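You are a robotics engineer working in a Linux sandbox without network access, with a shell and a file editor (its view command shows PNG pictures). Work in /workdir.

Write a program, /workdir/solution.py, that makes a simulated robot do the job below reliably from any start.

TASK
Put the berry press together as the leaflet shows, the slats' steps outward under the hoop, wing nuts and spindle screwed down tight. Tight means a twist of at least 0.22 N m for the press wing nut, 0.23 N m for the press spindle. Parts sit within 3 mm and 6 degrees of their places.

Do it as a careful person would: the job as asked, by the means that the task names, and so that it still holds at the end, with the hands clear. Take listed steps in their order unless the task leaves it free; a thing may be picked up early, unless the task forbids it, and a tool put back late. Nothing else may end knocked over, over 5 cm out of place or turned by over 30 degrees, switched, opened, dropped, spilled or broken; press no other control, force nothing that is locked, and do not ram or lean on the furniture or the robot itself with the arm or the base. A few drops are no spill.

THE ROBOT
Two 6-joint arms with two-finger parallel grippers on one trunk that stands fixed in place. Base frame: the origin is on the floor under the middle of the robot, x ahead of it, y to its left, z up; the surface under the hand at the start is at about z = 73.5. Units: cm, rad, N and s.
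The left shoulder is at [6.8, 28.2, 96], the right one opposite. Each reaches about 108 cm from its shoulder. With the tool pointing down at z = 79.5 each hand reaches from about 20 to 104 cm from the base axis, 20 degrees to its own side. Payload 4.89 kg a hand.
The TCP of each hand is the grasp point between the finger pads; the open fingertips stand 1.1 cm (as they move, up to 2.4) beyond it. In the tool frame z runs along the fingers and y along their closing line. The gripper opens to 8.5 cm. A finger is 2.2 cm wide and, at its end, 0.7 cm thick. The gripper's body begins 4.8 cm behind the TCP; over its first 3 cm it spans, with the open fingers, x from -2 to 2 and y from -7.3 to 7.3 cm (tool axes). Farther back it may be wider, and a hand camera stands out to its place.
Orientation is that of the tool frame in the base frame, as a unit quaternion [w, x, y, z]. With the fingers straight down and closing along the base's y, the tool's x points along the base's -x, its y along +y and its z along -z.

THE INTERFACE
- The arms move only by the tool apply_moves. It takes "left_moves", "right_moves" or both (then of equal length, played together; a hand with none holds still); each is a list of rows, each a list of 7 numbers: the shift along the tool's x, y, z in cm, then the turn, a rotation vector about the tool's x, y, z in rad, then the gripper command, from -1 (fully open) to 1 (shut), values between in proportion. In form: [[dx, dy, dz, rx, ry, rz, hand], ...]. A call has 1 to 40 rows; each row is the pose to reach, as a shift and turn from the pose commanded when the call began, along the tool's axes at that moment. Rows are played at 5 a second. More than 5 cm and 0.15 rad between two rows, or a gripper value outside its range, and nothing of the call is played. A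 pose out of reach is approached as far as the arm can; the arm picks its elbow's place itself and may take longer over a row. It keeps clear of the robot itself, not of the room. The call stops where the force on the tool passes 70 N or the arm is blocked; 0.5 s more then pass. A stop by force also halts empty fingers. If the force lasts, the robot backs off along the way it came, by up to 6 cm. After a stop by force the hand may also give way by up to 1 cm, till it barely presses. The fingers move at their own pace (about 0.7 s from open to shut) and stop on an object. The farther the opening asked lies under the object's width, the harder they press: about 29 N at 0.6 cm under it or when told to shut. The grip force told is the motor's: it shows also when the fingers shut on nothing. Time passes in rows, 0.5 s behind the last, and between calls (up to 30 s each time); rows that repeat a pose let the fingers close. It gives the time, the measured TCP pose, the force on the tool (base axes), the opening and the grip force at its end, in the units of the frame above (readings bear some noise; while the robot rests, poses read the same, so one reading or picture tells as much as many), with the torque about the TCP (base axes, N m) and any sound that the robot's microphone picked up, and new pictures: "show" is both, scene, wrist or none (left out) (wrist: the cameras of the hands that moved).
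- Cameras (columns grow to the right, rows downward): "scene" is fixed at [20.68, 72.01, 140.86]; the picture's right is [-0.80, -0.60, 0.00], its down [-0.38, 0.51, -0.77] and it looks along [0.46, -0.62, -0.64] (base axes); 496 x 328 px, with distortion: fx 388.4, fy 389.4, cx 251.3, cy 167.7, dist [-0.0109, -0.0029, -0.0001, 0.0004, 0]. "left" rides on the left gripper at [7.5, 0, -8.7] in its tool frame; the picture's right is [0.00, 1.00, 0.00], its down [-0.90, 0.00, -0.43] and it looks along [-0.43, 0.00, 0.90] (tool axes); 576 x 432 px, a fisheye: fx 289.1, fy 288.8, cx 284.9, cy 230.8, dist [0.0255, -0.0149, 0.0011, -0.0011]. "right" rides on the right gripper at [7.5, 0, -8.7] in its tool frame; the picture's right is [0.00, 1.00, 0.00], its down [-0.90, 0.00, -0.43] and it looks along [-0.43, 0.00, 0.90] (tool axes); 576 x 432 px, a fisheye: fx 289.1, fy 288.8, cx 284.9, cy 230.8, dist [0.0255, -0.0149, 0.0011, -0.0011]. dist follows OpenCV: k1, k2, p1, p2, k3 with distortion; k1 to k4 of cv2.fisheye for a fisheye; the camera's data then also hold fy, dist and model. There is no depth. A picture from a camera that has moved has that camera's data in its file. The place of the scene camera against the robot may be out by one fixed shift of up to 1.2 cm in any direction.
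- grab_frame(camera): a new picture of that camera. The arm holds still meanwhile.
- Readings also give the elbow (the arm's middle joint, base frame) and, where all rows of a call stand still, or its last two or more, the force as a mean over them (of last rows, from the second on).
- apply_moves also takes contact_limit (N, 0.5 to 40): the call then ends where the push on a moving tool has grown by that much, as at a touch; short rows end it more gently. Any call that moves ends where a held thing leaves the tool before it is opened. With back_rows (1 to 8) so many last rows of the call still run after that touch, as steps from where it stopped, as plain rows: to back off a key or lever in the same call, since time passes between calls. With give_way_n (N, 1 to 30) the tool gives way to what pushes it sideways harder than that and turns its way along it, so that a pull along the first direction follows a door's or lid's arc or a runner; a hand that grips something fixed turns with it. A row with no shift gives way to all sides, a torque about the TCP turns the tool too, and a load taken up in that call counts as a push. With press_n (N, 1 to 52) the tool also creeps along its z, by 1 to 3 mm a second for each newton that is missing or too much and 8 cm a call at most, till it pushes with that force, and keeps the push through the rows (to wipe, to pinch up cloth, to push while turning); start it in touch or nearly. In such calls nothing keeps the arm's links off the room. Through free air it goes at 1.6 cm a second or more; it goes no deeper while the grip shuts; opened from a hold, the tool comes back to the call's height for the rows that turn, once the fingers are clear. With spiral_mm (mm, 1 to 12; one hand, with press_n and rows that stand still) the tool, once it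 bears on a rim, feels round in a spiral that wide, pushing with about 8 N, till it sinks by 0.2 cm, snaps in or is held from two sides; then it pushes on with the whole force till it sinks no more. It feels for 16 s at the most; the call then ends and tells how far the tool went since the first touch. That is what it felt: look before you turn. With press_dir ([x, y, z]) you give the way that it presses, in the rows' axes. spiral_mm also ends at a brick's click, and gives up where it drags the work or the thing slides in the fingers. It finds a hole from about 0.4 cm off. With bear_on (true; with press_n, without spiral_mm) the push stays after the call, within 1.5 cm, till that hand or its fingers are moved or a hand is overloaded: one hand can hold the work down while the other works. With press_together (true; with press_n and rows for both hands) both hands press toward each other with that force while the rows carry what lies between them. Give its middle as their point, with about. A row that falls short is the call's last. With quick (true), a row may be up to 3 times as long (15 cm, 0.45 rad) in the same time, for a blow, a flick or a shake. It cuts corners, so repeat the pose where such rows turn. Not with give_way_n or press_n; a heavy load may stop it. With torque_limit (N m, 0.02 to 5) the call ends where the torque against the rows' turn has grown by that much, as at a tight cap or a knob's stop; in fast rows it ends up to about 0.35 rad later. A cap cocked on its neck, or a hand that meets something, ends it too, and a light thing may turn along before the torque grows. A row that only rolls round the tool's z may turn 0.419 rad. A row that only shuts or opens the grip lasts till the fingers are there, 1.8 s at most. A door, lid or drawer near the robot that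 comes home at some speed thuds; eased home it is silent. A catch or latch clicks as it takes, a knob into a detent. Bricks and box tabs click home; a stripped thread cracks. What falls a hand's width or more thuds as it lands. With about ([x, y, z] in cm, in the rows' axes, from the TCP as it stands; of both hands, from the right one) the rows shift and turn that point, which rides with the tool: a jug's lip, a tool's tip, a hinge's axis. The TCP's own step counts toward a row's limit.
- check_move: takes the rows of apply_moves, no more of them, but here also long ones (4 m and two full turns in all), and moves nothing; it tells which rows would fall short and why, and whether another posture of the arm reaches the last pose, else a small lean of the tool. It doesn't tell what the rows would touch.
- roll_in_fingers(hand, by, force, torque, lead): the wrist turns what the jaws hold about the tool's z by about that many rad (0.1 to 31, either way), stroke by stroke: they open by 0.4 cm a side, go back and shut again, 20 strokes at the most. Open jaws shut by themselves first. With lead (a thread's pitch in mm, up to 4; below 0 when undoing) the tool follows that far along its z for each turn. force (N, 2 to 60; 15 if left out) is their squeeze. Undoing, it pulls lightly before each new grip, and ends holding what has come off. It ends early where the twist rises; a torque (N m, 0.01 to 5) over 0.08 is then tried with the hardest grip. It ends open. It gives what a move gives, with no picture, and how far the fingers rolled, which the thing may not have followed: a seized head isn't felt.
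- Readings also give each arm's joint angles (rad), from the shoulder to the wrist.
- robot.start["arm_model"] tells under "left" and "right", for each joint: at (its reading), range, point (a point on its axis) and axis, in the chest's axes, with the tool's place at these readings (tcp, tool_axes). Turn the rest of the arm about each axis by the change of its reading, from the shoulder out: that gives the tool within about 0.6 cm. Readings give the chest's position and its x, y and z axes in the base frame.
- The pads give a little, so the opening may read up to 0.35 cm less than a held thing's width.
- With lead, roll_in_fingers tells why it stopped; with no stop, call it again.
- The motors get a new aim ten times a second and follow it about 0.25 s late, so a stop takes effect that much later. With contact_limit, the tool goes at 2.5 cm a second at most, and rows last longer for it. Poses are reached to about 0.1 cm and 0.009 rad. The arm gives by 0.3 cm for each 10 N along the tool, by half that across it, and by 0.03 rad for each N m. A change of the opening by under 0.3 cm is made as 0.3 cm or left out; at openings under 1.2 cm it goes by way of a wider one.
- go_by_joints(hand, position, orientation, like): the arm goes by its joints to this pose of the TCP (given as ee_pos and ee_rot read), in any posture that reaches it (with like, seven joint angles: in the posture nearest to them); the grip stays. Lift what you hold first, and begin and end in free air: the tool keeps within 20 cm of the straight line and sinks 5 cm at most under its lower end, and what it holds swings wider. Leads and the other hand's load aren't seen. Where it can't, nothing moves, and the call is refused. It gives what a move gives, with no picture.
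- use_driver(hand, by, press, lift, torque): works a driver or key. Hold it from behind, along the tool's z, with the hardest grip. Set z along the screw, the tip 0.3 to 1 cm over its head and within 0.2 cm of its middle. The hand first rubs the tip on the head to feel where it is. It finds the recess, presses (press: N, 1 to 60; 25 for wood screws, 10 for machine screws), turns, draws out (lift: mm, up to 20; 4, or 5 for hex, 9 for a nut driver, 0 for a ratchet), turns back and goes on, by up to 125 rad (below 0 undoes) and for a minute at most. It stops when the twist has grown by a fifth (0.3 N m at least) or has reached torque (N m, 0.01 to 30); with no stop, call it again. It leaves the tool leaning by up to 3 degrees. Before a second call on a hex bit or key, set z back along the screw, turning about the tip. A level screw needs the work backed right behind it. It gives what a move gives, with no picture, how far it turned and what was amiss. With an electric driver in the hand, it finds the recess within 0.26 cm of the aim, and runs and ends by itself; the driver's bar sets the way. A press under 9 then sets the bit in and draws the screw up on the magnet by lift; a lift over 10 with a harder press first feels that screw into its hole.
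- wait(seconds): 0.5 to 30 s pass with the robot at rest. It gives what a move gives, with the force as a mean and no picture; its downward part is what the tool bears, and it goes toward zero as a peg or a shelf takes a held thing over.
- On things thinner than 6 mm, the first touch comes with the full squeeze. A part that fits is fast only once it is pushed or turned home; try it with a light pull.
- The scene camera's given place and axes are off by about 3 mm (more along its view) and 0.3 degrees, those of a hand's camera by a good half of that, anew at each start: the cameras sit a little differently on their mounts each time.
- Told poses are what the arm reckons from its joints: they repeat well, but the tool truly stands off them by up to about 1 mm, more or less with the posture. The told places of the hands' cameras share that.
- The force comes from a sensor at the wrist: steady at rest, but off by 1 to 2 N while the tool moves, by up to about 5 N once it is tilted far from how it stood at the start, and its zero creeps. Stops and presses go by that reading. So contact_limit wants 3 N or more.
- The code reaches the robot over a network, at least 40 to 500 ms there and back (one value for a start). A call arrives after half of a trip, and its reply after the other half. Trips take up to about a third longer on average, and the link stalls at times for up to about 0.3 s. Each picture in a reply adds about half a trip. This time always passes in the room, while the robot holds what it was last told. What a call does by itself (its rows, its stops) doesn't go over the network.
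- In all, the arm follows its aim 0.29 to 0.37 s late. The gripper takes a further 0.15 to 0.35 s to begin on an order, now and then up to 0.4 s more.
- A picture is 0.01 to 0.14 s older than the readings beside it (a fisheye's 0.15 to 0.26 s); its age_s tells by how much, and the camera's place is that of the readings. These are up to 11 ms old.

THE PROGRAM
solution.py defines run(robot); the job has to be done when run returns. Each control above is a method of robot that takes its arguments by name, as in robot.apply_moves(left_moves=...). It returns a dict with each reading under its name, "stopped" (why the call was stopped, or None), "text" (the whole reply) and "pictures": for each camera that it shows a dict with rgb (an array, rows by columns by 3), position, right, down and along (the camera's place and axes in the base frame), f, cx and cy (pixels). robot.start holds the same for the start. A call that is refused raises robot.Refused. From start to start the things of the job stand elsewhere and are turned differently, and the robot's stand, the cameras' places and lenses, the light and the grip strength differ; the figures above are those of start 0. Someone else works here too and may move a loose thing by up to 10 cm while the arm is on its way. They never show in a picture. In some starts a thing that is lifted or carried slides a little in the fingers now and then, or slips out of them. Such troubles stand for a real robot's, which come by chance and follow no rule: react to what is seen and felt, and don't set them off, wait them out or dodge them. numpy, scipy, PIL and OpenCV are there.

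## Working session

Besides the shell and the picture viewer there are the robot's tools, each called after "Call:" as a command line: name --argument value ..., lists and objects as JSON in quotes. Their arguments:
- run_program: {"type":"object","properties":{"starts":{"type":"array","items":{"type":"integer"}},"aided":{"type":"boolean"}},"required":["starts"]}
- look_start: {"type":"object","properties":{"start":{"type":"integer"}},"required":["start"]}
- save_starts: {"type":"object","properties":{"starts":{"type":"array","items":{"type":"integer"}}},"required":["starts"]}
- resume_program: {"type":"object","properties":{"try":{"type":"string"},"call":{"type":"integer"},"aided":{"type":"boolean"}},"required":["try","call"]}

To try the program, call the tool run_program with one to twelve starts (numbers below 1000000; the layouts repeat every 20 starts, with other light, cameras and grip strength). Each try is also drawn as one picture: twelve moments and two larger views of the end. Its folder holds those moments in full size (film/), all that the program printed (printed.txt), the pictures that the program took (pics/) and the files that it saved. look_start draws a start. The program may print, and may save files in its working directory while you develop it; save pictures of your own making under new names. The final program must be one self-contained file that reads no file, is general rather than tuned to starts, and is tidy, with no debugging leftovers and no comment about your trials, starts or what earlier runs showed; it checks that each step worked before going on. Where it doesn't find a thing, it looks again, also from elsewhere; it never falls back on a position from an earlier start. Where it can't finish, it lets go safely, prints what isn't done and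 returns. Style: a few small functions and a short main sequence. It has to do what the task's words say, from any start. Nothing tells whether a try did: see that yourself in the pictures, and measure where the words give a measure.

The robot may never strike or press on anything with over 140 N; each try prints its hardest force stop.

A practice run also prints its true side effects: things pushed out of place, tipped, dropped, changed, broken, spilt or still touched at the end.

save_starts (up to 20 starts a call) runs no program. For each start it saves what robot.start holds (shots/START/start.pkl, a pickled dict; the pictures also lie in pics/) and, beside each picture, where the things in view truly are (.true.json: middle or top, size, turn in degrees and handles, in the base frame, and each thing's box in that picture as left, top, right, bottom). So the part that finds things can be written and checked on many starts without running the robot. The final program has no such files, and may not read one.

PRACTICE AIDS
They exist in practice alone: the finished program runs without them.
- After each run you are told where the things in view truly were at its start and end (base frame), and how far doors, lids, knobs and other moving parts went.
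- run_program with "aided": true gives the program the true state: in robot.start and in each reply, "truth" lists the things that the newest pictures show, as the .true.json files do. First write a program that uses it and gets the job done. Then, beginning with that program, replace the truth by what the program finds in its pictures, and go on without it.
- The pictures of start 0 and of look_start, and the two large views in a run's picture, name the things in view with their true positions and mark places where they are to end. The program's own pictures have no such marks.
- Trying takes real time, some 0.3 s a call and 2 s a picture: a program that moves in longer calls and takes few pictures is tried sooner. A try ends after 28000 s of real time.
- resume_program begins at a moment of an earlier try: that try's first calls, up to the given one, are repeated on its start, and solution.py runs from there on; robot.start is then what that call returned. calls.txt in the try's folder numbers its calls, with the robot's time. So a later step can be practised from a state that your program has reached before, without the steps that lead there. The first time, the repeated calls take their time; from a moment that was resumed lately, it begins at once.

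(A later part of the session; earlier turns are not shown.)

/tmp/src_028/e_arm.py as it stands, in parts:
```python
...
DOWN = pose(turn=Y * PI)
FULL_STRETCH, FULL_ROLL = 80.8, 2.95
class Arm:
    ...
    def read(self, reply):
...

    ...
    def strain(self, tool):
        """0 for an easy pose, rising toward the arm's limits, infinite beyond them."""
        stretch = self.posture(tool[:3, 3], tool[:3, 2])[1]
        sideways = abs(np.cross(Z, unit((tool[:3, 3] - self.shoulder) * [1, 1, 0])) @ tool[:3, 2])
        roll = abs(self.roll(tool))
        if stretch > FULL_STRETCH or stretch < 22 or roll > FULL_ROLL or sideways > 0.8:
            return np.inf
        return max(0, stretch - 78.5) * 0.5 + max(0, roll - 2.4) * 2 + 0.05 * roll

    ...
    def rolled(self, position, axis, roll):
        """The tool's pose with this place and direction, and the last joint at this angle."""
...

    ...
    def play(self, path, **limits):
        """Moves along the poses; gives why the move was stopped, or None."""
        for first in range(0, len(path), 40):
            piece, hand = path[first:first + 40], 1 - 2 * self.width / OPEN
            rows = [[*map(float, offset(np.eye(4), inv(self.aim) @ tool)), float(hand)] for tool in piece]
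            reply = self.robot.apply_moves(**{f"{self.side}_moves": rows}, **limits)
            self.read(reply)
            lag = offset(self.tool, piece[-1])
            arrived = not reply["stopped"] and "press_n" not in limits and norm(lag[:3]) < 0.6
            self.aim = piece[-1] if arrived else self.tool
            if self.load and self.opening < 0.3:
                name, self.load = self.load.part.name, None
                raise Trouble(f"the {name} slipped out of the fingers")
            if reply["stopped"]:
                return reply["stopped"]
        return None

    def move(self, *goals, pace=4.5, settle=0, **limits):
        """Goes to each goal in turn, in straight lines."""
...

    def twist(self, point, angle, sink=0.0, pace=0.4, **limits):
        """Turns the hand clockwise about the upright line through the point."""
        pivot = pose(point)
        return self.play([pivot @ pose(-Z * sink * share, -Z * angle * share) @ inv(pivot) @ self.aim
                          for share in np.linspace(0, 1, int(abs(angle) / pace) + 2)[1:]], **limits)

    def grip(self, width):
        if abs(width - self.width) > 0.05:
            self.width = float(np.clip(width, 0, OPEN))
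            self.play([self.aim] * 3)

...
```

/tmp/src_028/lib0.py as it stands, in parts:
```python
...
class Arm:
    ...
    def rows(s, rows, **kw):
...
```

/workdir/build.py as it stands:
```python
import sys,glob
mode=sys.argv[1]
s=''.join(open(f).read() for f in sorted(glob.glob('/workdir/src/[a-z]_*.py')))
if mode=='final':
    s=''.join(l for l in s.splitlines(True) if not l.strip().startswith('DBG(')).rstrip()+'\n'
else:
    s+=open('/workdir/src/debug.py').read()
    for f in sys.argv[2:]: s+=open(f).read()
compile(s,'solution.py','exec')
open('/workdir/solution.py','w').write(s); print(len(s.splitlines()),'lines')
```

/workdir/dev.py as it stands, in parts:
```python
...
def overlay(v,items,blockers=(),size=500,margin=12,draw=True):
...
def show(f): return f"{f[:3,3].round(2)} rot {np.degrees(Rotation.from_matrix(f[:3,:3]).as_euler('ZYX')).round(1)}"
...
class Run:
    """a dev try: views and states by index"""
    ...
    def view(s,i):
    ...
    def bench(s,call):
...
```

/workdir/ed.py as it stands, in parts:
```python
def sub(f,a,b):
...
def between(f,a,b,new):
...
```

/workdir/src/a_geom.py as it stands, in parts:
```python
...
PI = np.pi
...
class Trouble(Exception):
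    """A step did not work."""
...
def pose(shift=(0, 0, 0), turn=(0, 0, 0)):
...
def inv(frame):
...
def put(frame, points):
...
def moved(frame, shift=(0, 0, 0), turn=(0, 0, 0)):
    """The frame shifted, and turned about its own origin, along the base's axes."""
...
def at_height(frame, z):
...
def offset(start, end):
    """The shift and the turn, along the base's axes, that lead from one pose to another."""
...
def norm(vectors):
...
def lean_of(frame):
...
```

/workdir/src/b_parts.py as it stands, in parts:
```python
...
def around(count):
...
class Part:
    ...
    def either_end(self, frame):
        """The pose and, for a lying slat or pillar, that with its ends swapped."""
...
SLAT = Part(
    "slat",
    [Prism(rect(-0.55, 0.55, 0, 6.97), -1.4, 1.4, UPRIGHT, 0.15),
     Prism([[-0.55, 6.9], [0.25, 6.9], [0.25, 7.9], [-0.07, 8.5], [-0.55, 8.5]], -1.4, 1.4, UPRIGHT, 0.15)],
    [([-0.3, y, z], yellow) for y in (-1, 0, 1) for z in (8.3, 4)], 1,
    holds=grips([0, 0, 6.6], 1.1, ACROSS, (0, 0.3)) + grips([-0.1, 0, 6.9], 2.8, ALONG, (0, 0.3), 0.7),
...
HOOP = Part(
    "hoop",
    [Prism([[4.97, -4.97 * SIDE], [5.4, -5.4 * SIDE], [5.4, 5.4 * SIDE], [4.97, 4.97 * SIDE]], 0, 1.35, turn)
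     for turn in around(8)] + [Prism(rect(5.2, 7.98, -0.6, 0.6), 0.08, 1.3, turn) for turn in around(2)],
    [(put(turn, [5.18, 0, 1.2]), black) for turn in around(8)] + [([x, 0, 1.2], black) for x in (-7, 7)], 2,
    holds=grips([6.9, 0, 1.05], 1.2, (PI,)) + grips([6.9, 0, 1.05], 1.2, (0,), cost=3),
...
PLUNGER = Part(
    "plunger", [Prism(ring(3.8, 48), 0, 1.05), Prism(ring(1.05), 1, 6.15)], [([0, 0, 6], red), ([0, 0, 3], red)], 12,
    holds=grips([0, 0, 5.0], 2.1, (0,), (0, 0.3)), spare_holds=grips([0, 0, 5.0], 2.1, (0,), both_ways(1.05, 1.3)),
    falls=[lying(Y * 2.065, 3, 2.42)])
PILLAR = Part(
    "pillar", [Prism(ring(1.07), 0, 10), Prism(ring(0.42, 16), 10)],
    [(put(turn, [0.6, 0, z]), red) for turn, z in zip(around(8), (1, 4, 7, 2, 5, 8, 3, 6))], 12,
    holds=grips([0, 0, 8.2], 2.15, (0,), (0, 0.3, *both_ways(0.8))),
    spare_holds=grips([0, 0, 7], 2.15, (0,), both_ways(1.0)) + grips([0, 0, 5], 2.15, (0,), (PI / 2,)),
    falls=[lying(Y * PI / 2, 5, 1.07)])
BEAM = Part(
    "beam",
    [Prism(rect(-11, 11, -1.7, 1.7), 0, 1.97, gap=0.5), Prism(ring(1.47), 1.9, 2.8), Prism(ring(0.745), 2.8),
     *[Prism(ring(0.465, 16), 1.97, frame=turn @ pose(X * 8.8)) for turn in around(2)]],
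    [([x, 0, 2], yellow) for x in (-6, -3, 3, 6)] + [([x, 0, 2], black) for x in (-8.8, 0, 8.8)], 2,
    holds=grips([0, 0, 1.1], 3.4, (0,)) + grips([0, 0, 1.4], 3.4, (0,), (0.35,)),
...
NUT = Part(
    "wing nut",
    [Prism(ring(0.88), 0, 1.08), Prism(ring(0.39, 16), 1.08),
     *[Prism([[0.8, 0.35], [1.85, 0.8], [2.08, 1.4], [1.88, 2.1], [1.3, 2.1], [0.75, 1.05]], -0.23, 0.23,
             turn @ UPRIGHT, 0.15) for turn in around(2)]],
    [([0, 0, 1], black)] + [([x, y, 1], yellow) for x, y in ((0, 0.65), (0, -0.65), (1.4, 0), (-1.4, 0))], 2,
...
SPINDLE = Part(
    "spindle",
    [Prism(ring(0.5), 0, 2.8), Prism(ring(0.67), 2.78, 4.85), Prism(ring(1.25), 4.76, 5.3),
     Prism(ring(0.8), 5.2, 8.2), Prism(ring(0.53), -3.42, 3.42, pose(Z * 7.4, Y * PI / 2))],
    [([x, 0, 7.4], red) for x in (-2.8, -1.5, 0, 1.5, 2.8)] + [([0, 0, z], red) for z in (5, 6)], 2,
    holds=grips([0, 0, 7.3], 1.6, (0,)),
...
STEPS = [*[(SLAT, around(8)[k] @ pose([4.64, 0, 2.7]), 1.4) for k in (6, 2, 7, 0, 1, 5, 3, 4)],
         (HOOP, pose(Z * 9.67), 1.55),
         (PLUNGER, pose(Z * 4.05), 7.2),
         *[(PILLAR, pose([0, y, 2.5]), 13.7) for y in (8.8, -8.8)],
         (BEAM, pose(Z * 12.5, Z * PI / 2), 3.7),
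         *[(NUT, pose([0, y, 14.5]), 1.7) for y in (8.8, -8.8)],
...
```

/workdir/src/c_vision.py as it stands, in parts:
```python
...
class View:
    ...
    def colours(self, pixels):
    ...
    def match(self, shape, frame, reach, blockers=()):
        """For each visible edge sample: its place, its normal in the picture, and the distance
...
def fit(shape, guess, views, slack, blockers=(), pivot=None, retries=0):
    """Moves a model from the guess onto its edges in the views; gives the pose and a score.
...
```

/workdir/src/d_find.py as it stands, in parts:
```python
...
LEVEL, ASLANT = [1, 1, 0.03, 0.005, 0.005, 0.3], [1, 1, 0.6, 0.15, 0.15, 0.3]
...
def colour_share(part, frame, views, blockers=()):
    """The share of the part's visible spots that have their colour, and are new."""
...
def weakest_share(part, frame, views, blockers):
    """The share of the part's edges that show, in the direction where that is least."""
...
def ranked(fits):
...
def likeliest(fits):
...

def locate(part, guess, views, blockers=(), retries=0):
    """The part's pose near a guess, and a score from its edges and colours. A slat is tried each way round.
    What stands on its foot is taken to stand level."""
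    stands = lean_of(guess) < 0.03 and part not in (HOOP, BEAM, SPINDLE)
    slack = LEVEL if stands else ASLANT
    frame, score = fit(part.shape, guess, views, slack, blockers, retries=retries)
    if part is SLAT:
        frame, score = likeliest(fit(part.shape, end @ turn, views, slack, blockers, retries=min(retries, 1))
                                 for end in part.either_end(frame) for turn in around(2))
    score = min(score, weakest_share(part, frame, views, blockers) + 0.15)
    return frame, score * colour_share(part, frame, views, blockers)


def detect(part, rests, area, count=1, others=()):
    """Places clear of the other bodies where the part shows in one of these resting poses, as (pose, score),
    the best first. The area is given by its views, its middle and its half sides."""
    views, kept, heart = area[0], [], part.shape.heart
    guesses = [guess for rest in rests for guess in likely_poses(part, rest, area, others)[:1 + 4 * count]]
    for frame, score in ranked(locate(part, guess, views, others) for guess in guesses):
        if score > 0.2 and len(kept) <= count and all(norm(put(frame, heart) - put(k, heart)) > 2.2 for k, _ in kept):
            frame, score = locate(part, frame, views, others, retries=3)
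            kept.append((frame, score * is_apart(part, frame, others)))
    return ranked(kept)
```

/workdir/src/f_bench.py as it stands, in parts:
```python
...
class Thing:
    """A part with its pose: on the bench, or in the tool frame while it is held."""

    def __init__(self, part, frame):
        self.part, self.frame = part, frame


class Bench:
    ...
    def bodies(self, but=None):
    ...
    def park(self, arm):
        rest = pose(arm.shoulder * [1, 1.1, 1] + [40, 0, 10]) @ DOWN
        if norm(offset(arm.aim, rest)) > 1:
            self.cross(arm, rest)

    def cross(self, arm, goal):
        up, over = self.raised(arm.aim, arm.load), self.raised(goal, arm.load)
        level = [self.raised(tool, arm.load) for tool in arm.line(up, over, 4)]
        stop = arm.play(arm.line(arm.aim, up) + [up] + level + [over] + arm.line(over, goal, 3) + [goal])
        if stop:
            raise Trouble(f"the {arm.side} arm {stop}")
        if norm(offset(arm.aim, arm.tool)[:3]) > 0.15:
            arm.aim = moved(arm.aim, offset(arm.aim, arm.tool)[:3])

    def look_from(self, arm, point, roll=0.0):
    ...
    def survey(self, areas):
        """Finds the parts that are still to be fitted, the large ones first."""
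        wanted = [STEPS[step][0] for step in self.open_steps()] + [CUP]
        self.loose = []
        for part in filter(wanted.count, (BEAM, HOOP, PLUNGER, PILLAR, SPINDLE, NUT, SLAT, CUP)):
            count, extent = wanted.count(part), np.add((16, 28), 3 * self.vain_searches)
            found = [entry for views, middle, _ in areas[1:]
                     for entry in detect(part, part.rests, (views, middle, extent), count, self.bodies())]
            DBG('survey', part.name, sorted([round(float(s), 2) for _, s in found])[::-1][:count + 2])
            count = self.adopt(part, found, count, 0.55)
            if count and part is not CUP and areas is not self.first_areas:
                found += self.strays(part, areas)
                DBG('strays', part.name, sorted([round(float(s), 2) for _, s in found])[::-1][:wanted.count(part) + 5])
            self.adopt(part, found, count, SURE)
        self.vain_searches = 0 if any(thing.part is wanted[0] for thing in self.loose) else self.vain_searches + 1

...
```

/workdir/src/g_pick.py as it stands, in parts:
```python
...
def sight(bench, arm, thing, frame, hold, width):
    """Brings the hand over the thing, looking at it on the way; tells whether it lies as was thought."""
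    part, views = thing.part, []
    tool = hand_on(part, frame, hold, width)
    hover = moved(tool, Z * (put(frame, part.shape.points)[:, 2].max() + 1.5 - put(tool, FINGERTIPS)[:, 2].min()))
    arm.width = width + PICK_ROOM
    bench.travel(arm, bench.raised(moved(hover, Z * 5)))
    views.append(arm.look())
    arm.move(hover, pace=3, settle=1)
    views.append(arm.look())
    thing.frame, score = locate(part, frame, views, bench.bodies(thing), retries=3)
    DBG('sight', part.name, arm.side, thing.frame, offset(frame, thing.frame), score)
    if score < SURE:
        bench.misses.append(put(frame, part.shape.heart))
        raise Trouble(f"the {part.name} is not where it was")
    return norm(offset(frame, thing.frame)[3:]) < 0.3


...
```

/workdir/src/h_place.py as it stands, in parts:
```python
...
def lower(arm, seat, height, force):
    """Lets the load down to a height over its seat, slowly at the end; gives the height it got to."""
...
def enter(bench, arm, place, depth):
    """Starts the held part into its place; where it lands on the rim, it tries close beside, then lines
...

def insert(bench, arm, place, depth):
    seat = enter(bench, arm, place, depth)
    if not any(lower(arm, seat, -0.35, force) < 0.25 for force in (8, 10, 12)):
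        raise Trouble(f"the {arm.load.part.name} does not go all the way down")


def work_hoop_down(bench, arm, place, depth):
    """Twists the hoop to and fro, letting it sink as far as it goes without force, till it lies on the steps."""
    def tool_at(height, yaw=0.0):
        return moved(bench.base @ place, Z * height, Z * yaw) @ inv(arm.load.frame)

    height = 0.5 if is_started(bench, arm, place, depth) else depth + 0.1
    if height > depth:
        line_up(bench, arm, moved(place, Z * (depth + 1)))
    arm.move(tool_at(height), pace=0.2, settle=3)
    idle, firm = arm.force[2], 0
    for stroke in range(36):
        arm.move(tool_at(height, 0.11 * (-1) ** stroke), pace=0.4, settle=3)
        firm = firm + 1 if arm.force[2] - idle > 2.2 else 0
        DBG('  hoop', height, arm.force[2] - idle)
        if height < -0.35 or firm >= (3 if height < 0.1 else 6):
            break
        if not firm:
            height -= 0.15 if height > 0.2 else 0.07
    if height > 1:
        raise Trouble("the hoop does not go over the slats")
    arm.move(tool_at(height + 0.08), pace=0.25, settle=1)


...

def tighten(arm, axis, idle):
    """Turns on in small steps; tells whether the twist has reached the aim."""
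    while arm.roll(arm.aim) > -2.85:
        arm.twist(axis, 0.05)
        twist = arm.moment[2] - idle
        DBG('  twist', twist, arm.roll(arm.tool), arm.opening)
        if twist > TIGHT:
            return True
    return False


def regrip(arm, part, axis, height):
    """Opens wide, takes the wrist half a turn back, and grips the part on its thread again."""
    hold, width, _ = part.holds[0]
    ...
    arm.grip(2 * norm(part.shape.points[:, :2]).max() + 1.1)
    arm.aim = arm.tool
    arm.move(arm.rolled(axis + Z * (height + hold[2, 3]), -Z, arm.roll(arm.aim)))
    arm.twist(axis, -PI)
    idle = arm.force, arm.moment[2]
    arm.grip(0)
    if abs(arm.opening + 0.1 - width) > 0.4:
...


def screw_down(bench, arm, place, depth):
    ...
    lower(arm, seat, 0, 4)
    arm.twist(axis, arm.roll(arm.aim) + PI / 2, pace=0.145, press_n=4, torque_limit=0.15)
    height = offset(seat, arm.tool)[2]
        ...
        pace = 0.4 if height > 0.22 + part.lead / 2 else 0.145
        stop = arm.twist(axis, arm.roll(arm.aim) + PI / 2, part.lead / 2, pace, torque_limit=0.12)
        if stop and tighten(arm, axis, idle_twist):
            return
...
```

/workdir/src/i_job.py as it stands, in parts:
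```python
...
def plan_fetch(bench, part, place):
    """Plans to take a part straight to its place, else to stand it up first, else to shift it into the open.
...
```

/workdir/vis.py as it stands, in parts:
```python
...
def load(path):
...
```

View /tmp/a.png

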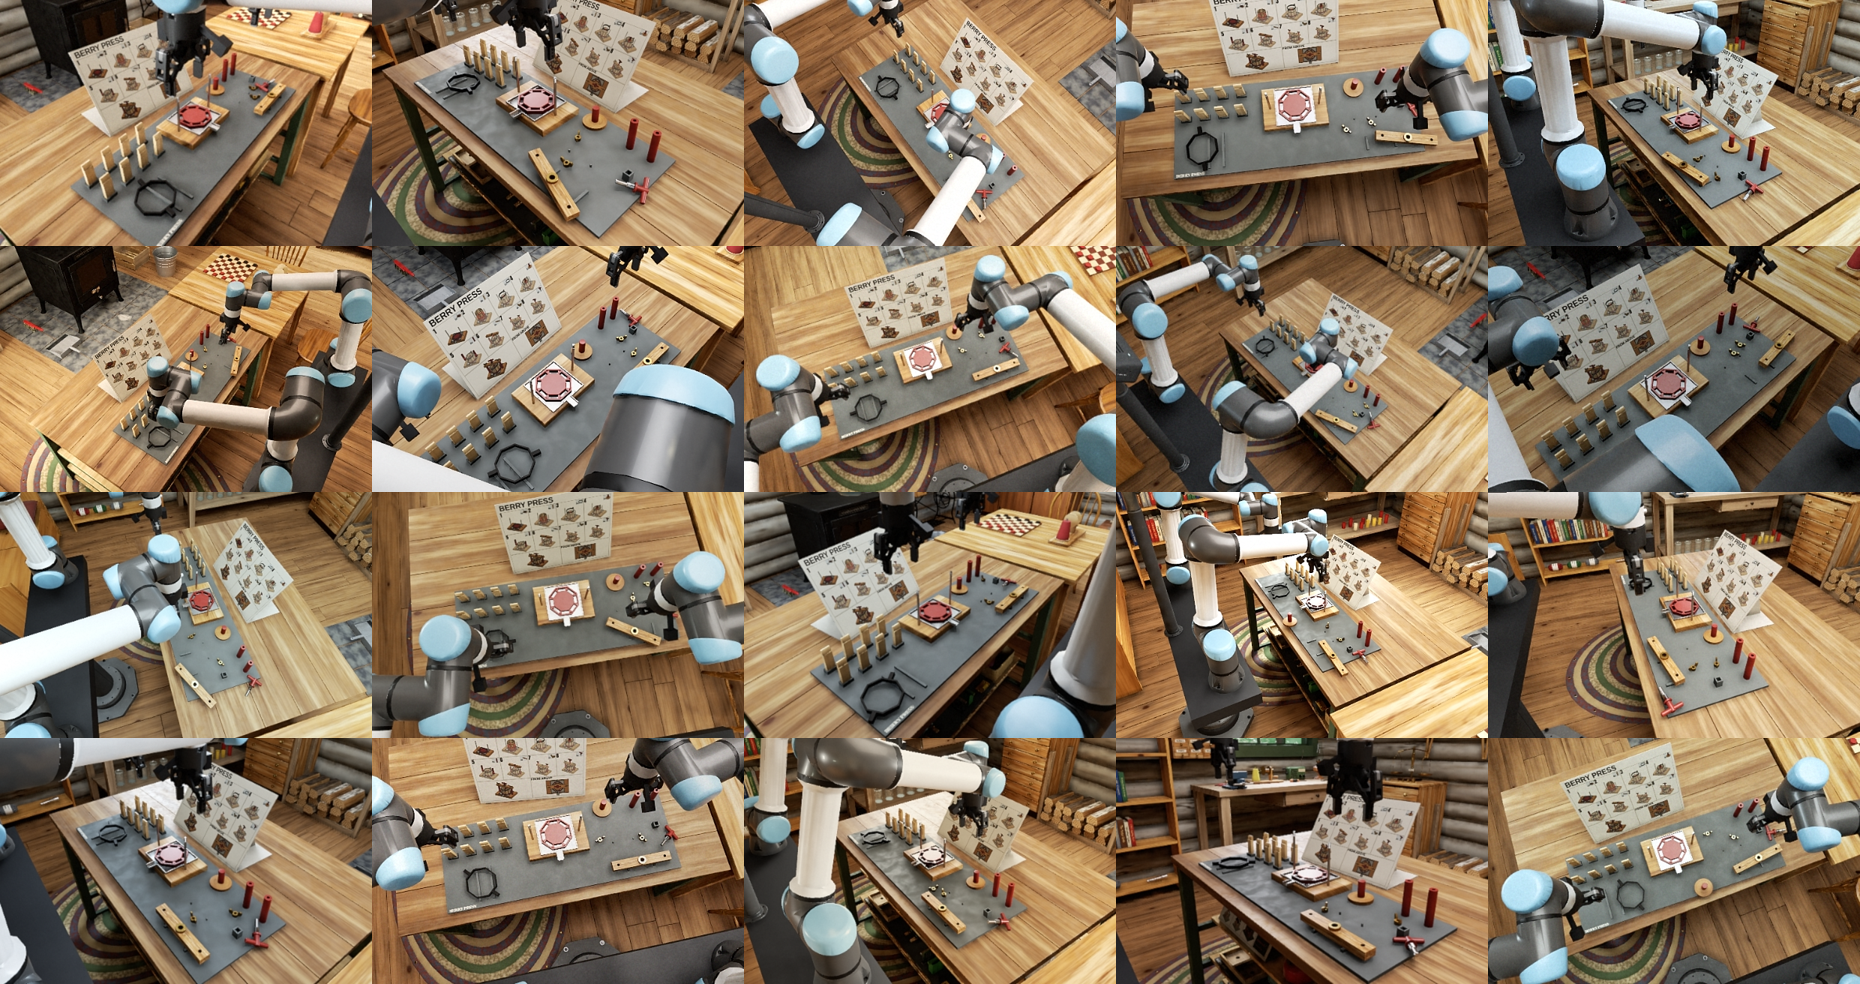

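```bash
cd /workdir && cp -r src /tmp/src_036 && cat > /tmp/e.py <<'E'
exec(open('/workdir/ed.py').read())
F='src/e_arm.py'
sub(F,'''        roll = abs(self.roll(tool))
        if stretch > FULL_STRETCH or stretch < 22 or roll > FULL_ROLL or sideways > 0.8:''',
'''        across = abs(put(tool, -Z * 24.2)[1] - self.shoulder[1])
        roll = abs(self.roll(tool))
        if not 22 < stretch < FULL_STRETCH or roll > FULL_ROLL or sideways > 0.8 or across > 76:''')
sub(F,'''            lag = offset(self.tool, piece[-1])
            arrived = not reply["stopped"] and "press_n" not in limits and norm(lag[:3]) < 0.6
            self.aim = piece[-1] if arrived else self.tool
''','''            stop, creeps = reply["stopped"], "press_n" in limits
            if not stop and not creeps and norm(offset(self.tool, piece[-1])[:3]) > 0.8:
                stop = "fell short of its goal"
            self.aim = self.tool if stop or creeps else piece[-1]
''')
sub(F,'''            if reply["stopped"]:
                return reply["stopped"]
''','''            if stop:
                return stop
''')
between(F,'    def twist(self','    def grip(','''    def trim(self):
        """Takes over the measured place where the hand, in free air, stands off its aim."""
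        lag = offset(self.aim, self.tool)[:3]
        if norm(lag) > 0.15:
            self.aim = moved(self.aim, lag)

    def twist(self, angle, sink=0.0, pace=0.4, axis=None, **limits):
        """Turns the hand clockwise about an upright axis, which is its own if none is given."""
        pivot = pose(self.aim[:3, 3] if axis is None else axis)
        return self.play([pivot @ pose(-Z * sink * share, -Z * angle * share) @ inv(pivot) @ self.aim
                          for share in np.linspace(0, 1, int(abs(angle) / pace) + 2)[1:]], **limits)

''')
F='src/f_bench.py'
sub(F,"pose(arm.shoulder * [1, 1.1, 1] + [40, 0, 10]) @ DOWN","pose(arm.shoulder * [1, 1.4, 1] + [35, 0, 10]) @ DOWN")
sub(F,'''        if norm(offset(arm.aim, arm.tool)[:3]) > 0.15:
            arm.aim = moved(arm.aim, offset(arm.aim, arm.tool)[:3])
''','''        arm.trim()
''')
sub(F,'''    """A part with its pose: on the bench, or in the tool frame while it is held."""

    def __init__(self, part, frame):
        self.part, self.frame = part, frame
''','''    """A part with its pose (on the bench, or in the tool frame while it is held) and its close views."""

    def __init__(self, part, frame):
        self.part, self.frame, self.views = part, frame, []
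''')
F='src/g_pick.py'
sub(F,"part, views = thing.part, []","part, views = thing.part, thing.views")
F='src/h_place.py'
between(F,'def insert(','def work_hoop_down','''def wiggle(arm, seat, radius):
    """Stirs and twists the held part a little, under a light push."""
    start = at_height(seat, arm.aim[2, 3]) @ arm.load.frame
    waves = radius * np.sin(np.outer(np.linspace(0, 2 * PI, 40), [2, 3, 5]))
    arm.play([moved(start, [x, y, 0], Z * yaw / 9) @ inv(arm.load.frame) for x, y, yaw in waves],
             press_n=4, press_dir=[-float(share) for share in arm.aim[2, :3]])


def insert(bench, arm, place, depth):
    seat = enter(bench, arm, place, depth)
    for radius in (0, 0.12, 0.2, 0.28):
        if radius:
            wiggle(arm, seat, radius)
        if any(lower(arm, seat, -0.35, force) < 0.25 for force in (8, 10)):
            return
    raise Trouble(f"the {arm.load.part.name} does not go all the way down")


''')
sub(F,"def tighten(arm, axis, idle):","def tighten(arm, idle):")
sub(F,"arm.twist(axis, 0.05)","arm.twist(0.05)")
sub(F,'''    arm.aim = arm.tool
    arm.move(arm.rolled(axis + Z * (height + hold[2, 3]), -Z, arm.roll(arm.aim)))
    arm.twist(axis, -PI)
''','''    arm.move(arm.rolled(axis + Z * (height + hold[2, 3]), -Z, arm.roll(arm.aim)))
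    arm.twist(-PI)
    arm.trim()
''')
sub(F,"arm.twist(axis, arm.roll(arm.aim) + PI / 2, pace=0.145, press_n=4, torque_limit=0.15)","arm.twist(arm.roll(arm.aim) + PI / 2, pace=0.145, axis=axis, press_n=4, torque_limit=0.15)")
sub(F,'''        stop = arm.twist(axis, arm.roll(arm.aim) + PI / 2, part.lead / 2, pace, torque_limit=0.12)
        if stop and tighten(arm, axis, idle_twist):''','''        stop = arm.twist(arm.roll(arm.aim) + PI / 2, part.lead / 2, pace, torque_limit=0.12)
        if stop and tighten(arm, idle_twist):''')
E
python3 /tmp/e.py; cat ed.py; sed -n '/def play/,/def grip/p' src/e_arm.py | head -30
cat > /tmp/t.py <<'E'
exec(open('dev.py').read())
import re
for run in ('036_start9','036_start7','036_start6'):
  R=Run('runs/'+run)
  for l in open(f'runs/{run}/log.txt'):
    m=re.match(r'c(\d+) v(\d+) sight (slat|pillar|plunger|wing nut) \w+ \[(.*?)\]r\[(.*?)\]',l)
    if not m: continue
    c,v=int(m[1]),int(m[2]); part={p.name:p for p in (SLAT,PILLAR,PLUNGER,NUT)}[m[3]]
    f=pose(np.array(m[4].split(),float),Rotation.from_euler('ZYX',np.array(m[5].split(),float),degrees=True).as_rotvec())
    if lean_of(f)>0.03: continue
    b=R.bench(c); views=[R.view(v-1),R.view(v)]
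    bl=[x for x in b.bodies() if not (x[0] is part.shape and norm(x[1][:3,3]-f[:3,3])<1.5)]
    f1,s1=fit(part.shape,f,views,LEVEL,bl); f2,s2=fit(part.shape,f1,views,ASLANT,bl,retries=3)
    print(run[4:],v,part.name,f'{s1:.2f} {s2:.2f}',offset(f1,f2)[:3].round(2),round(np.degrees(lean_of(f2)),1))
E
python3 - < /tmp/t.py
```

```text
def sub(f,a,b):
    f='/workdir/src/'+f; s=open(f).read(); assert s.count(a)==1,(f,s.count(a),a); open(f,'w').write(s.replace(a,b))
def between(f,a,b,new):
    p='/workdir/src/'+f; s=open(p).read(); i=s.index(a); j=s.index(b,i) if b else len(s); open(p,'w').write(s[:i]+new+s[j:])
    def play(self, path, **limits):
        """Moves along the poses; gives why the move was stopped, or None."""
        for first in range(0, len(path), 40):
            piece, hand = path[first:first + 40], 1 - 2 * self.width / OPEN
            rows = [[*map(float, offset(np.eye(4), inv(self.aim) @ tool)), float(hand)] for tool in piece]
            reply = self.robot.apply_moves(**{f"{self.side}_moves": rows}, **limits)
            self.read(reply)
            lag = offset(self.tool, piece[-1])
            arrived = not reply["stopped"] and "press_n" not in limits and norm(lag[:3]) < 0.6
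            self.aim = piece[-1] if arrived else self.tool
            if self.load and self.opening < 0.3:
                name, self.load = self.load.part.name, None
                raise Trouble(f"the {name} slipped out of the fingers")
            if reply["stopped"]:
                return reply["stopped"]
        return None

    def move(self, *goals, pace=4.5, settle=0, **limits):
        """Goes to each goal in turn, in straight lines."""
        path = [self.aim]
        for goal in goals:
            path += self.line(path[-1], goal, pace) + [goal]
        return self.play(path[1:-1] + path[-1:] * settle, **limits)

    def twist(self, point, angle, sink=0.0, pace=0.4, **limits):
        """Turns the hand clockwise about the upright line through the point."""
        pivot = pose(point)
        return self.play([pivot @ pose(-Z * sink * share, -Z * angle * share) @ inv(pivot) @ self.aim
                          for share in np.linspace(0, 1, int(abs(angle) / pace) + 2)[1:]], **limits)

start9 20 slat 0.61 0.64 [-0.18 -0.03  0.13] 0.9
start9 26 slat 0.63 0.67 [-0.25  0.1   0.1 ] 1.6
start9 32 slat 0.75 0.78 [-0.01 -0.16  0.13] 1.7
start9 38 slat 0.77 0.75 [-0.   -0.19  0.06] 1.2
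start9 44 slat 0.76 0.79 [0.   0.09 0.15] 1.2
start9 50 slat 0.66 0.70 [-0.03 -0.17  0.09] 1.2
start9 56 slat 0.77 0.79 [0.   0.11 0.15] 1.6
start9 62 slat 0.71 0.74 [-0.02 -0.06  0.14] 0.8
start9 73 slat 0.63 0.66 [0.02 0.13 0.42] 2.8
start9 87 slat 0.70 0.71 [-0.01  0.03  0.24] 0.3
start9 99 plunger 0.80 0.81 [ 0.02 -0.   -0.05] 0.4
start9 105 pillar 0.84 0.85 [-0.03  0.01  0.11] 0.1
start9 111 pillar 0.87 0.87 [-0.02  0.    0.03] 0.0
start9 148 wing nut 0.73 0.75 [ 0.01 -0.    0.02] 1.1
start9 156 wing nut 0.72 0.74 [ 0.01 -0.    0.01] 1.0
start7 20 slat 0.66 0.69 [-0.16 -0.05  0.14] 1.6
start7 26 slat 0.68 0.72 [-0.2  -0.03  0.13] 0.8
start7 32 slat 0.80 0.84 [-0.   -0.16  0.28] 2.1
start7 38 slat 0.82 0.84 [0.01 0.08 0.1 ] 0.9
start7 44 slat 0.79 0.81 [0.01 0.11 0.18] 1.4
start7 50 slat 0.79 0.82 [-0.   -0.15  0.09] 1.3
start7 56 slat 0.80 0.83 [0.01 0.17 0.12] 1.4
start7 62 slat 0.79 0.81 [-0.01 -0.18  0.19] 1.9
start7 136 slat 0.27 0.26 [-0.15 -0.1  -0.11] 2.3
start7 161 slat 0.68 0.69 [-0.06  0.06  0.3 ] 0.1
start7 173 plunger 0.77 0.78 [ 0.01  0.   -0.05] 0.2
start7 179 pillar 0.86 0.87 [-0.03 -0.    0.06] 0.1
start7 185 pillar 0.84 0.85 [-0.04  0.    0.07] 0.1
start7 223 wing nut 0.75 0.77 [-0.04 -0.02  0.09] 0.8
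start7 229 wing nut 0.73 0.76 [-0.05 -0.03  0.1 ] 0.7
start7 241 wing nut 0.70 0.71 [-0.02 -0.04  0.1 ] 0.6
start6 20 slat 0.65 0.68 [-0.19 -0.02  0.08] 1.0
start6 26 slat 0.68 0.72 [-0.15 -0.04 -0.07] 1.4
start6 32 slat 0.75 0.78 [-0.   -0.14  0.08] 1.4
start6 38 slat 0.78 0.77 [ 0.01 -0.2   0.19] 0.8
start6 44 slat 0.78 0.77 [-0.02 -0.21  0.13] 1.1
start6 50 slat 0.70 0.75 [-0.01 -0.15  0.17] 1.7
start6 56 slat 0.78 0.77 [-0.02 -0.21  0.1 ] 1.3
start6 62 slat 0.72 0.71 [-0.    0.18  0.11] 0.8
start6 74 plunger 0.78 0.80 [ 0.03  0.   -0.07] 0.2
start6 80 pillar 0.84 0.84 [-0.02 -0.01  0.06] 0.1
start6 86 pillar 0.85 0.87 [-0.05 -0.01  0.14] 0.1
start6 98 wing nut 0.73 0.76 [ 0.02 -0.04 -0.01] 1.3
start6 104 wing nut 0.71 0.74 [-0.01 -0.02  0.09] 0.6Traceback (most recent call last):
  File "/tmp/e.py", line 3, in <module>
    sub(F,'''        roll = abs(self.roll(tool))
    ~~~^^^^^^^^^^^^^^^^^^^^^^^^^^^^^^^^^^^^^^^^^
            if stretch > FULL_STRETCH or stretch < 22 or roll > FULL_ROLL or sideways > 0.8:''',
            ^^^^^^^^^^^^^^^^^^^^^^^^^^^^^^^^^^^^^^^^^^^^^^^^^^^^^^^^^^^^^^^^^^^^^^^^^^^^^^^^^^^^
    '''        across = abs(put(tool, -Z * 24.2)[1] - self.shoulder[1])
    ^^^^^^^^^^^^^^^^^^^^^^^^^^^^^^^^^^^^^^^^^^^^^^^^^^^^^^^^^^^^^^^^^^^
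            roll = abs(self.roll(tool))
            ^^^^^^^^^^^^^^^^^^^^^^^^^^^
            if not 22 < stretch < FULL_STRETCH or roll > FULL_ROLL or sideways > 0.8 or across > 76:''')
            ^^^^^^^^^^^^^^^^^^^^^^^^^^^^^^^^^^^^^^^^^^^^^^^^^^^^^^^^^^^^^^^^^^^^^^^^^^^^^^^^^^^^^^^^^^^^
  File "<string>", line 2, in sub
FileNotFoundError: [Errno 2] No such file or directory: '/workdir/src/src/e_arm.py'
```

```bash
cd /workdir && sed -i "s#'src/#'#" /tmp/e.py && python3 /tmp/e.py && cat > /tmp/t.py <<'E'
exec(open('dev.py').read())
from PIL import Image
R=Run('runs/036_start9'); b=R.bench(216); part=SLAT
f=pose([57.83,11.02,74.23],Z*np.radians(174.4))
bl=[x for x in b.bodies() if not (x[0] is part.shape and norm(x[1][:3,3]-f[:3,3])<2.5)]
for vs in ([72,73],[66,67,68],[66,67,68,72,73]):
    views=[R.view(v) for v in vs]
    f1,s1=fit(part.shape,f,views,LEVEL,bl,retries=3); f2,s2=fit(part.shape,f1,views,ASLANT,bl,retries=3)
    f3,s3=likeliest(fit(part.shape,f1@pose(Z*4,X*a)@pose(-Z*4),views,ASLANT,bl,retries=2) for a in (-.3,.3))
    print(vs,f'{s1:.2f} {s2:.2f} {s3:.2f}',show(f2),show(f3))
Image.fromarray(np.hstack([overlay(v,[(part.shape,f2)],size=320) for v in views])).save('/tmp/a.png')
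E
python3 - < /tmp/t.py
```

```text
[72, 73] 0.63 0.66 0.76 [57.85 11.15 74.65] rot [174.9   0.1  -2.8] [58.01 11.83 75.21] rot [178.1   1.5 -17.1]
[66, 67, 68] 0.38 0.73 0.73 [57.94 11.41 74.68] rot [179.3   1.8 -14.9] [57.94 11.43 74.69] rot [179.4   1.8 -15.2]
[66, 67, 68, 72, 73] 0.43 0.73 0.73 [57.97 11.41 74.69] rot [179.4   1.9 -15.1] [57.97 11.42 74.69] rot [179.4   1.9 -15.2]
```

View /tmp/a.png

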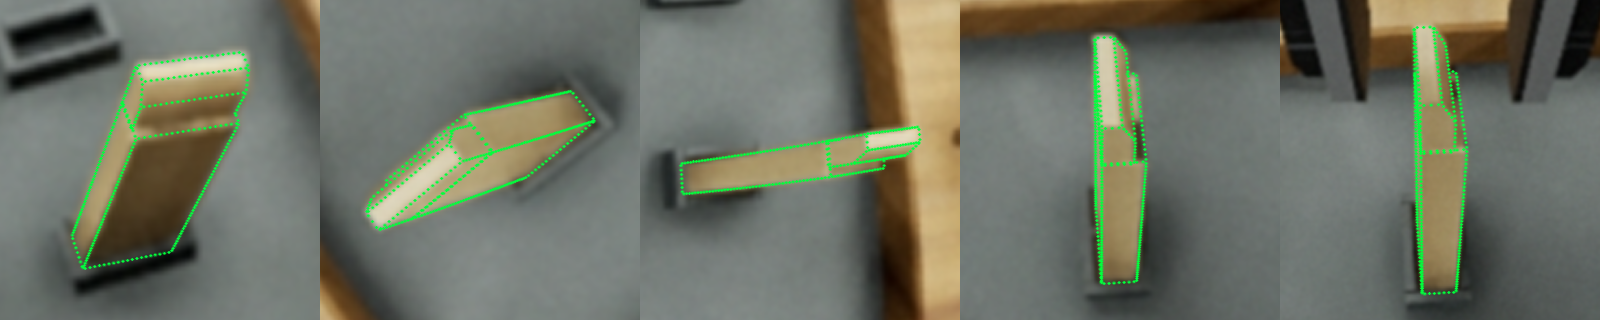

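```bash
cd /workdir && cat > /tmp/e.py <<'E'
exec(open('/workdir/ed.py').read())
between('d_find.py','def locate(','def detect(','''def locate(part, guess, views, blockers=(), retries=0):
    """The part's pose near a guess, and a score from its edges and colours. What stands on its foot is
    taken to stand level unless it clearly leans. A slat is tried each way round."""
    stands = lean_of(guess) < 0.03 and part not in (HOOP, BEAM, SPINDLE)
    slack = LEVEL if stands else ASLANT
    frame, score = fit(part.shape, guess, views, slack, blockers, retries=retries)
    if stands and retries:
        leaning, better = fit(part.shape, frame, views, ASLANT, blockers, retries=retries)
        if better > score + 0.12 and lean_of(leaning) > 0.08:
            frame, score, slack = leaning, better, ASLANT
    if part is SLAT:
        turns = around(8 if retries and lean_of(frame) > 1 else 2)
        fits = ranked(fit(part.shape, end @ turn, views, slack, blockers)
                      for end in part.either_end(frame) for turn in turns)
        frame, score = likeliest(fits + [fit(part.shape, first, views, slack, blockers, retries=1)
                                         for first, _ in fits[:4] if retries])
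    score = min(score, weakest_share(part, frame, views, blockers) + 0.15)
    return frame, score * colour_share(part, frame, views, blockers)


''')
sub('f_bench.py','''        self.vain_searches = 0 if any(''','''        for thing in self.loose:
            if lean_of(thing.frame) > 0.08 and areas is not self.first_areas:
                thing.views += min(areas, key=lambda area: norm(area[1] - thing.frame[:3, 3]))[0]
        self.vain_searches = 0 if any(''')
E
python3 /tmp/e.py; cat > /tmp/t.py <<'E'
exec(open('dev.py').read())
from PIL import Image
R=Run('runs/036_start7'); part=SLAT; rows=[]
for c,vs in ((208,[67,68,69]),(208,[67,68,69,73,74]),(208,[67,68,69,73,74,75,76]),(243,[80,81,82]),(243,[80,81,82,86,87]),(243,[80,81,82,86,87,88,89]),(243,[80,81,82,86,87,88,89,90,91,92,93])):
    b=R.bench(c); th=[t for t in b.loose if t.part is SLAT][0]; views=[R.view(v) for v in vs]; t=time.time()
    f,s=locate(part,th.frame,views,b.bodies(th),retries=3)
    print(vs,f'{s:.2f}',put(f,part.shape.heart),'x',f[:3,0],'z',f[:3,2],round(time.time()-t,1))
    if len(vs)==7: rows.append(np.hstack([overlay(v,[(part.shape,f)],size=240) for v in views]))
Image.fromarray(np.vstack(rows)).save('/tmp/a.png')
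R=Run('runs/036_start6'); b=R.bench(496); plan_fetch(b,SPINDLE,STEPS[15][1])
E
python3 - < /tmp/t.py
```

```text
[67, 68, 69] 0.67 [70.245 16.043 75.478] x [ 0.481  0.031 -0.876] z [ 0.074 -0.997  0.005] 6.6
[67, 68, 69, 73, 74] 0.62 [70.213 16.024 75.529] x [ 0.492  0.048 -0.869] z [ 0.077 -0.997 -0.012] 11.0
[67, 68, 69, 73, 74, 75, 76] 0.62 [70.239 16.028 75.539] x [ 0.49   0.041 -0.871] z [ 0.074 -0.997 -0.005] 15.1
[80, 81, 82] 0.64 [69.09  16.073 74.811] x [ 0.035 -0.012 -0.999] z [ 0.027 -1.     0.013] 7.1
[80, 81, 82, 86, 87] 0.66 [69.038 16.073 74.963] x [-0.058  0.004 -0.998] z [-0.022  1.     0.006] 10.6
[80, 81, 82, 86, 87, 88, 89] 0.64 [69.066 16.072 74.877] x [ 0.012 -0.011 -1.   ] z [ 0.025 -1.     0.012] 14.5
[80, 81, 82, 86, 87, 88, 89, 90, 91, 92, 93] 0.65 [69.058 16.074 74.892] x [ 0.003 -0.01  -1.   ] z [ 0.025 -1.     0.01 ] 23.1
PLAN spindle 17.852809211599748 False left [0.   1.7  5.41] rot [ -90.   -65.9 -180. ] 2.5
```

View /tmp/a.png

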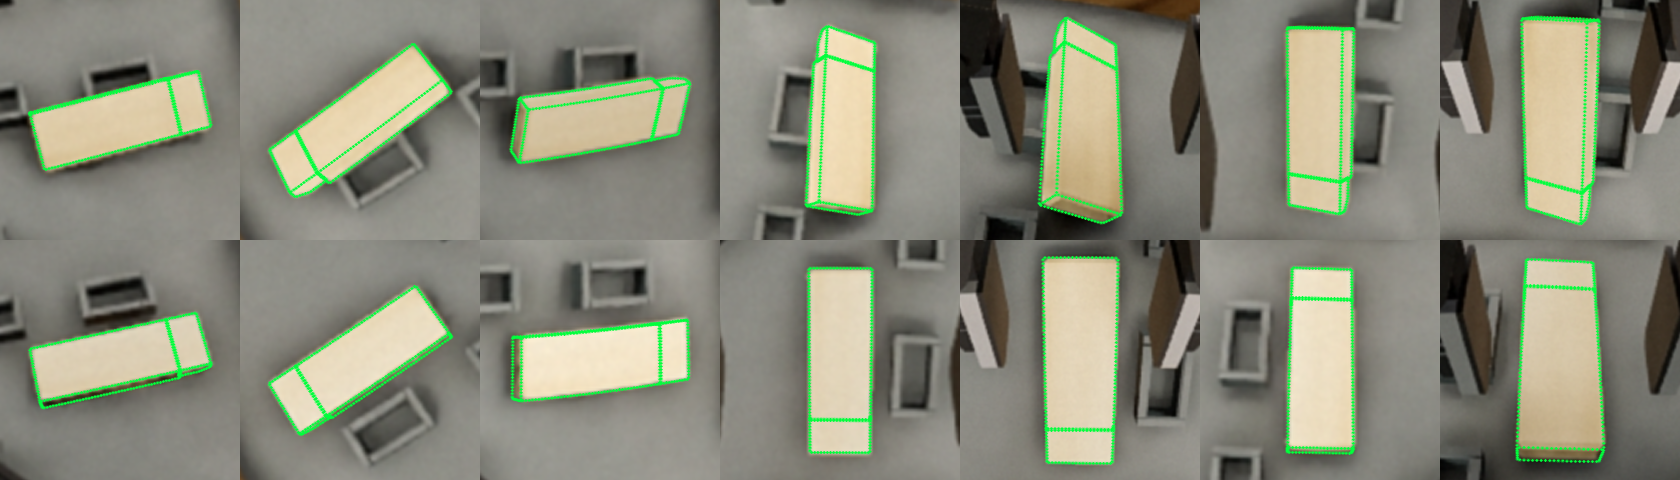

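```bash
cd /workdir && python3 build.py dev
cat > sum.py <<'E'
"""python3 sum.py 037 : one line per try"""
import sys,glob,re
for d in sorted(glob.glob(f'/workdir/runs/{sys.argv[1]}_*')):
    L=open(d+'/log.txt').read().splitlines()
    print(d.split('/')[-1],L[-1][:50],'|','; '.join(re.sub(r' v\d+ TROUBLE( the)?','',l)[:60] for l in L if 'TROUBLE' in l or 'CRASH' in l))
E
```

```text
1393 lines
```

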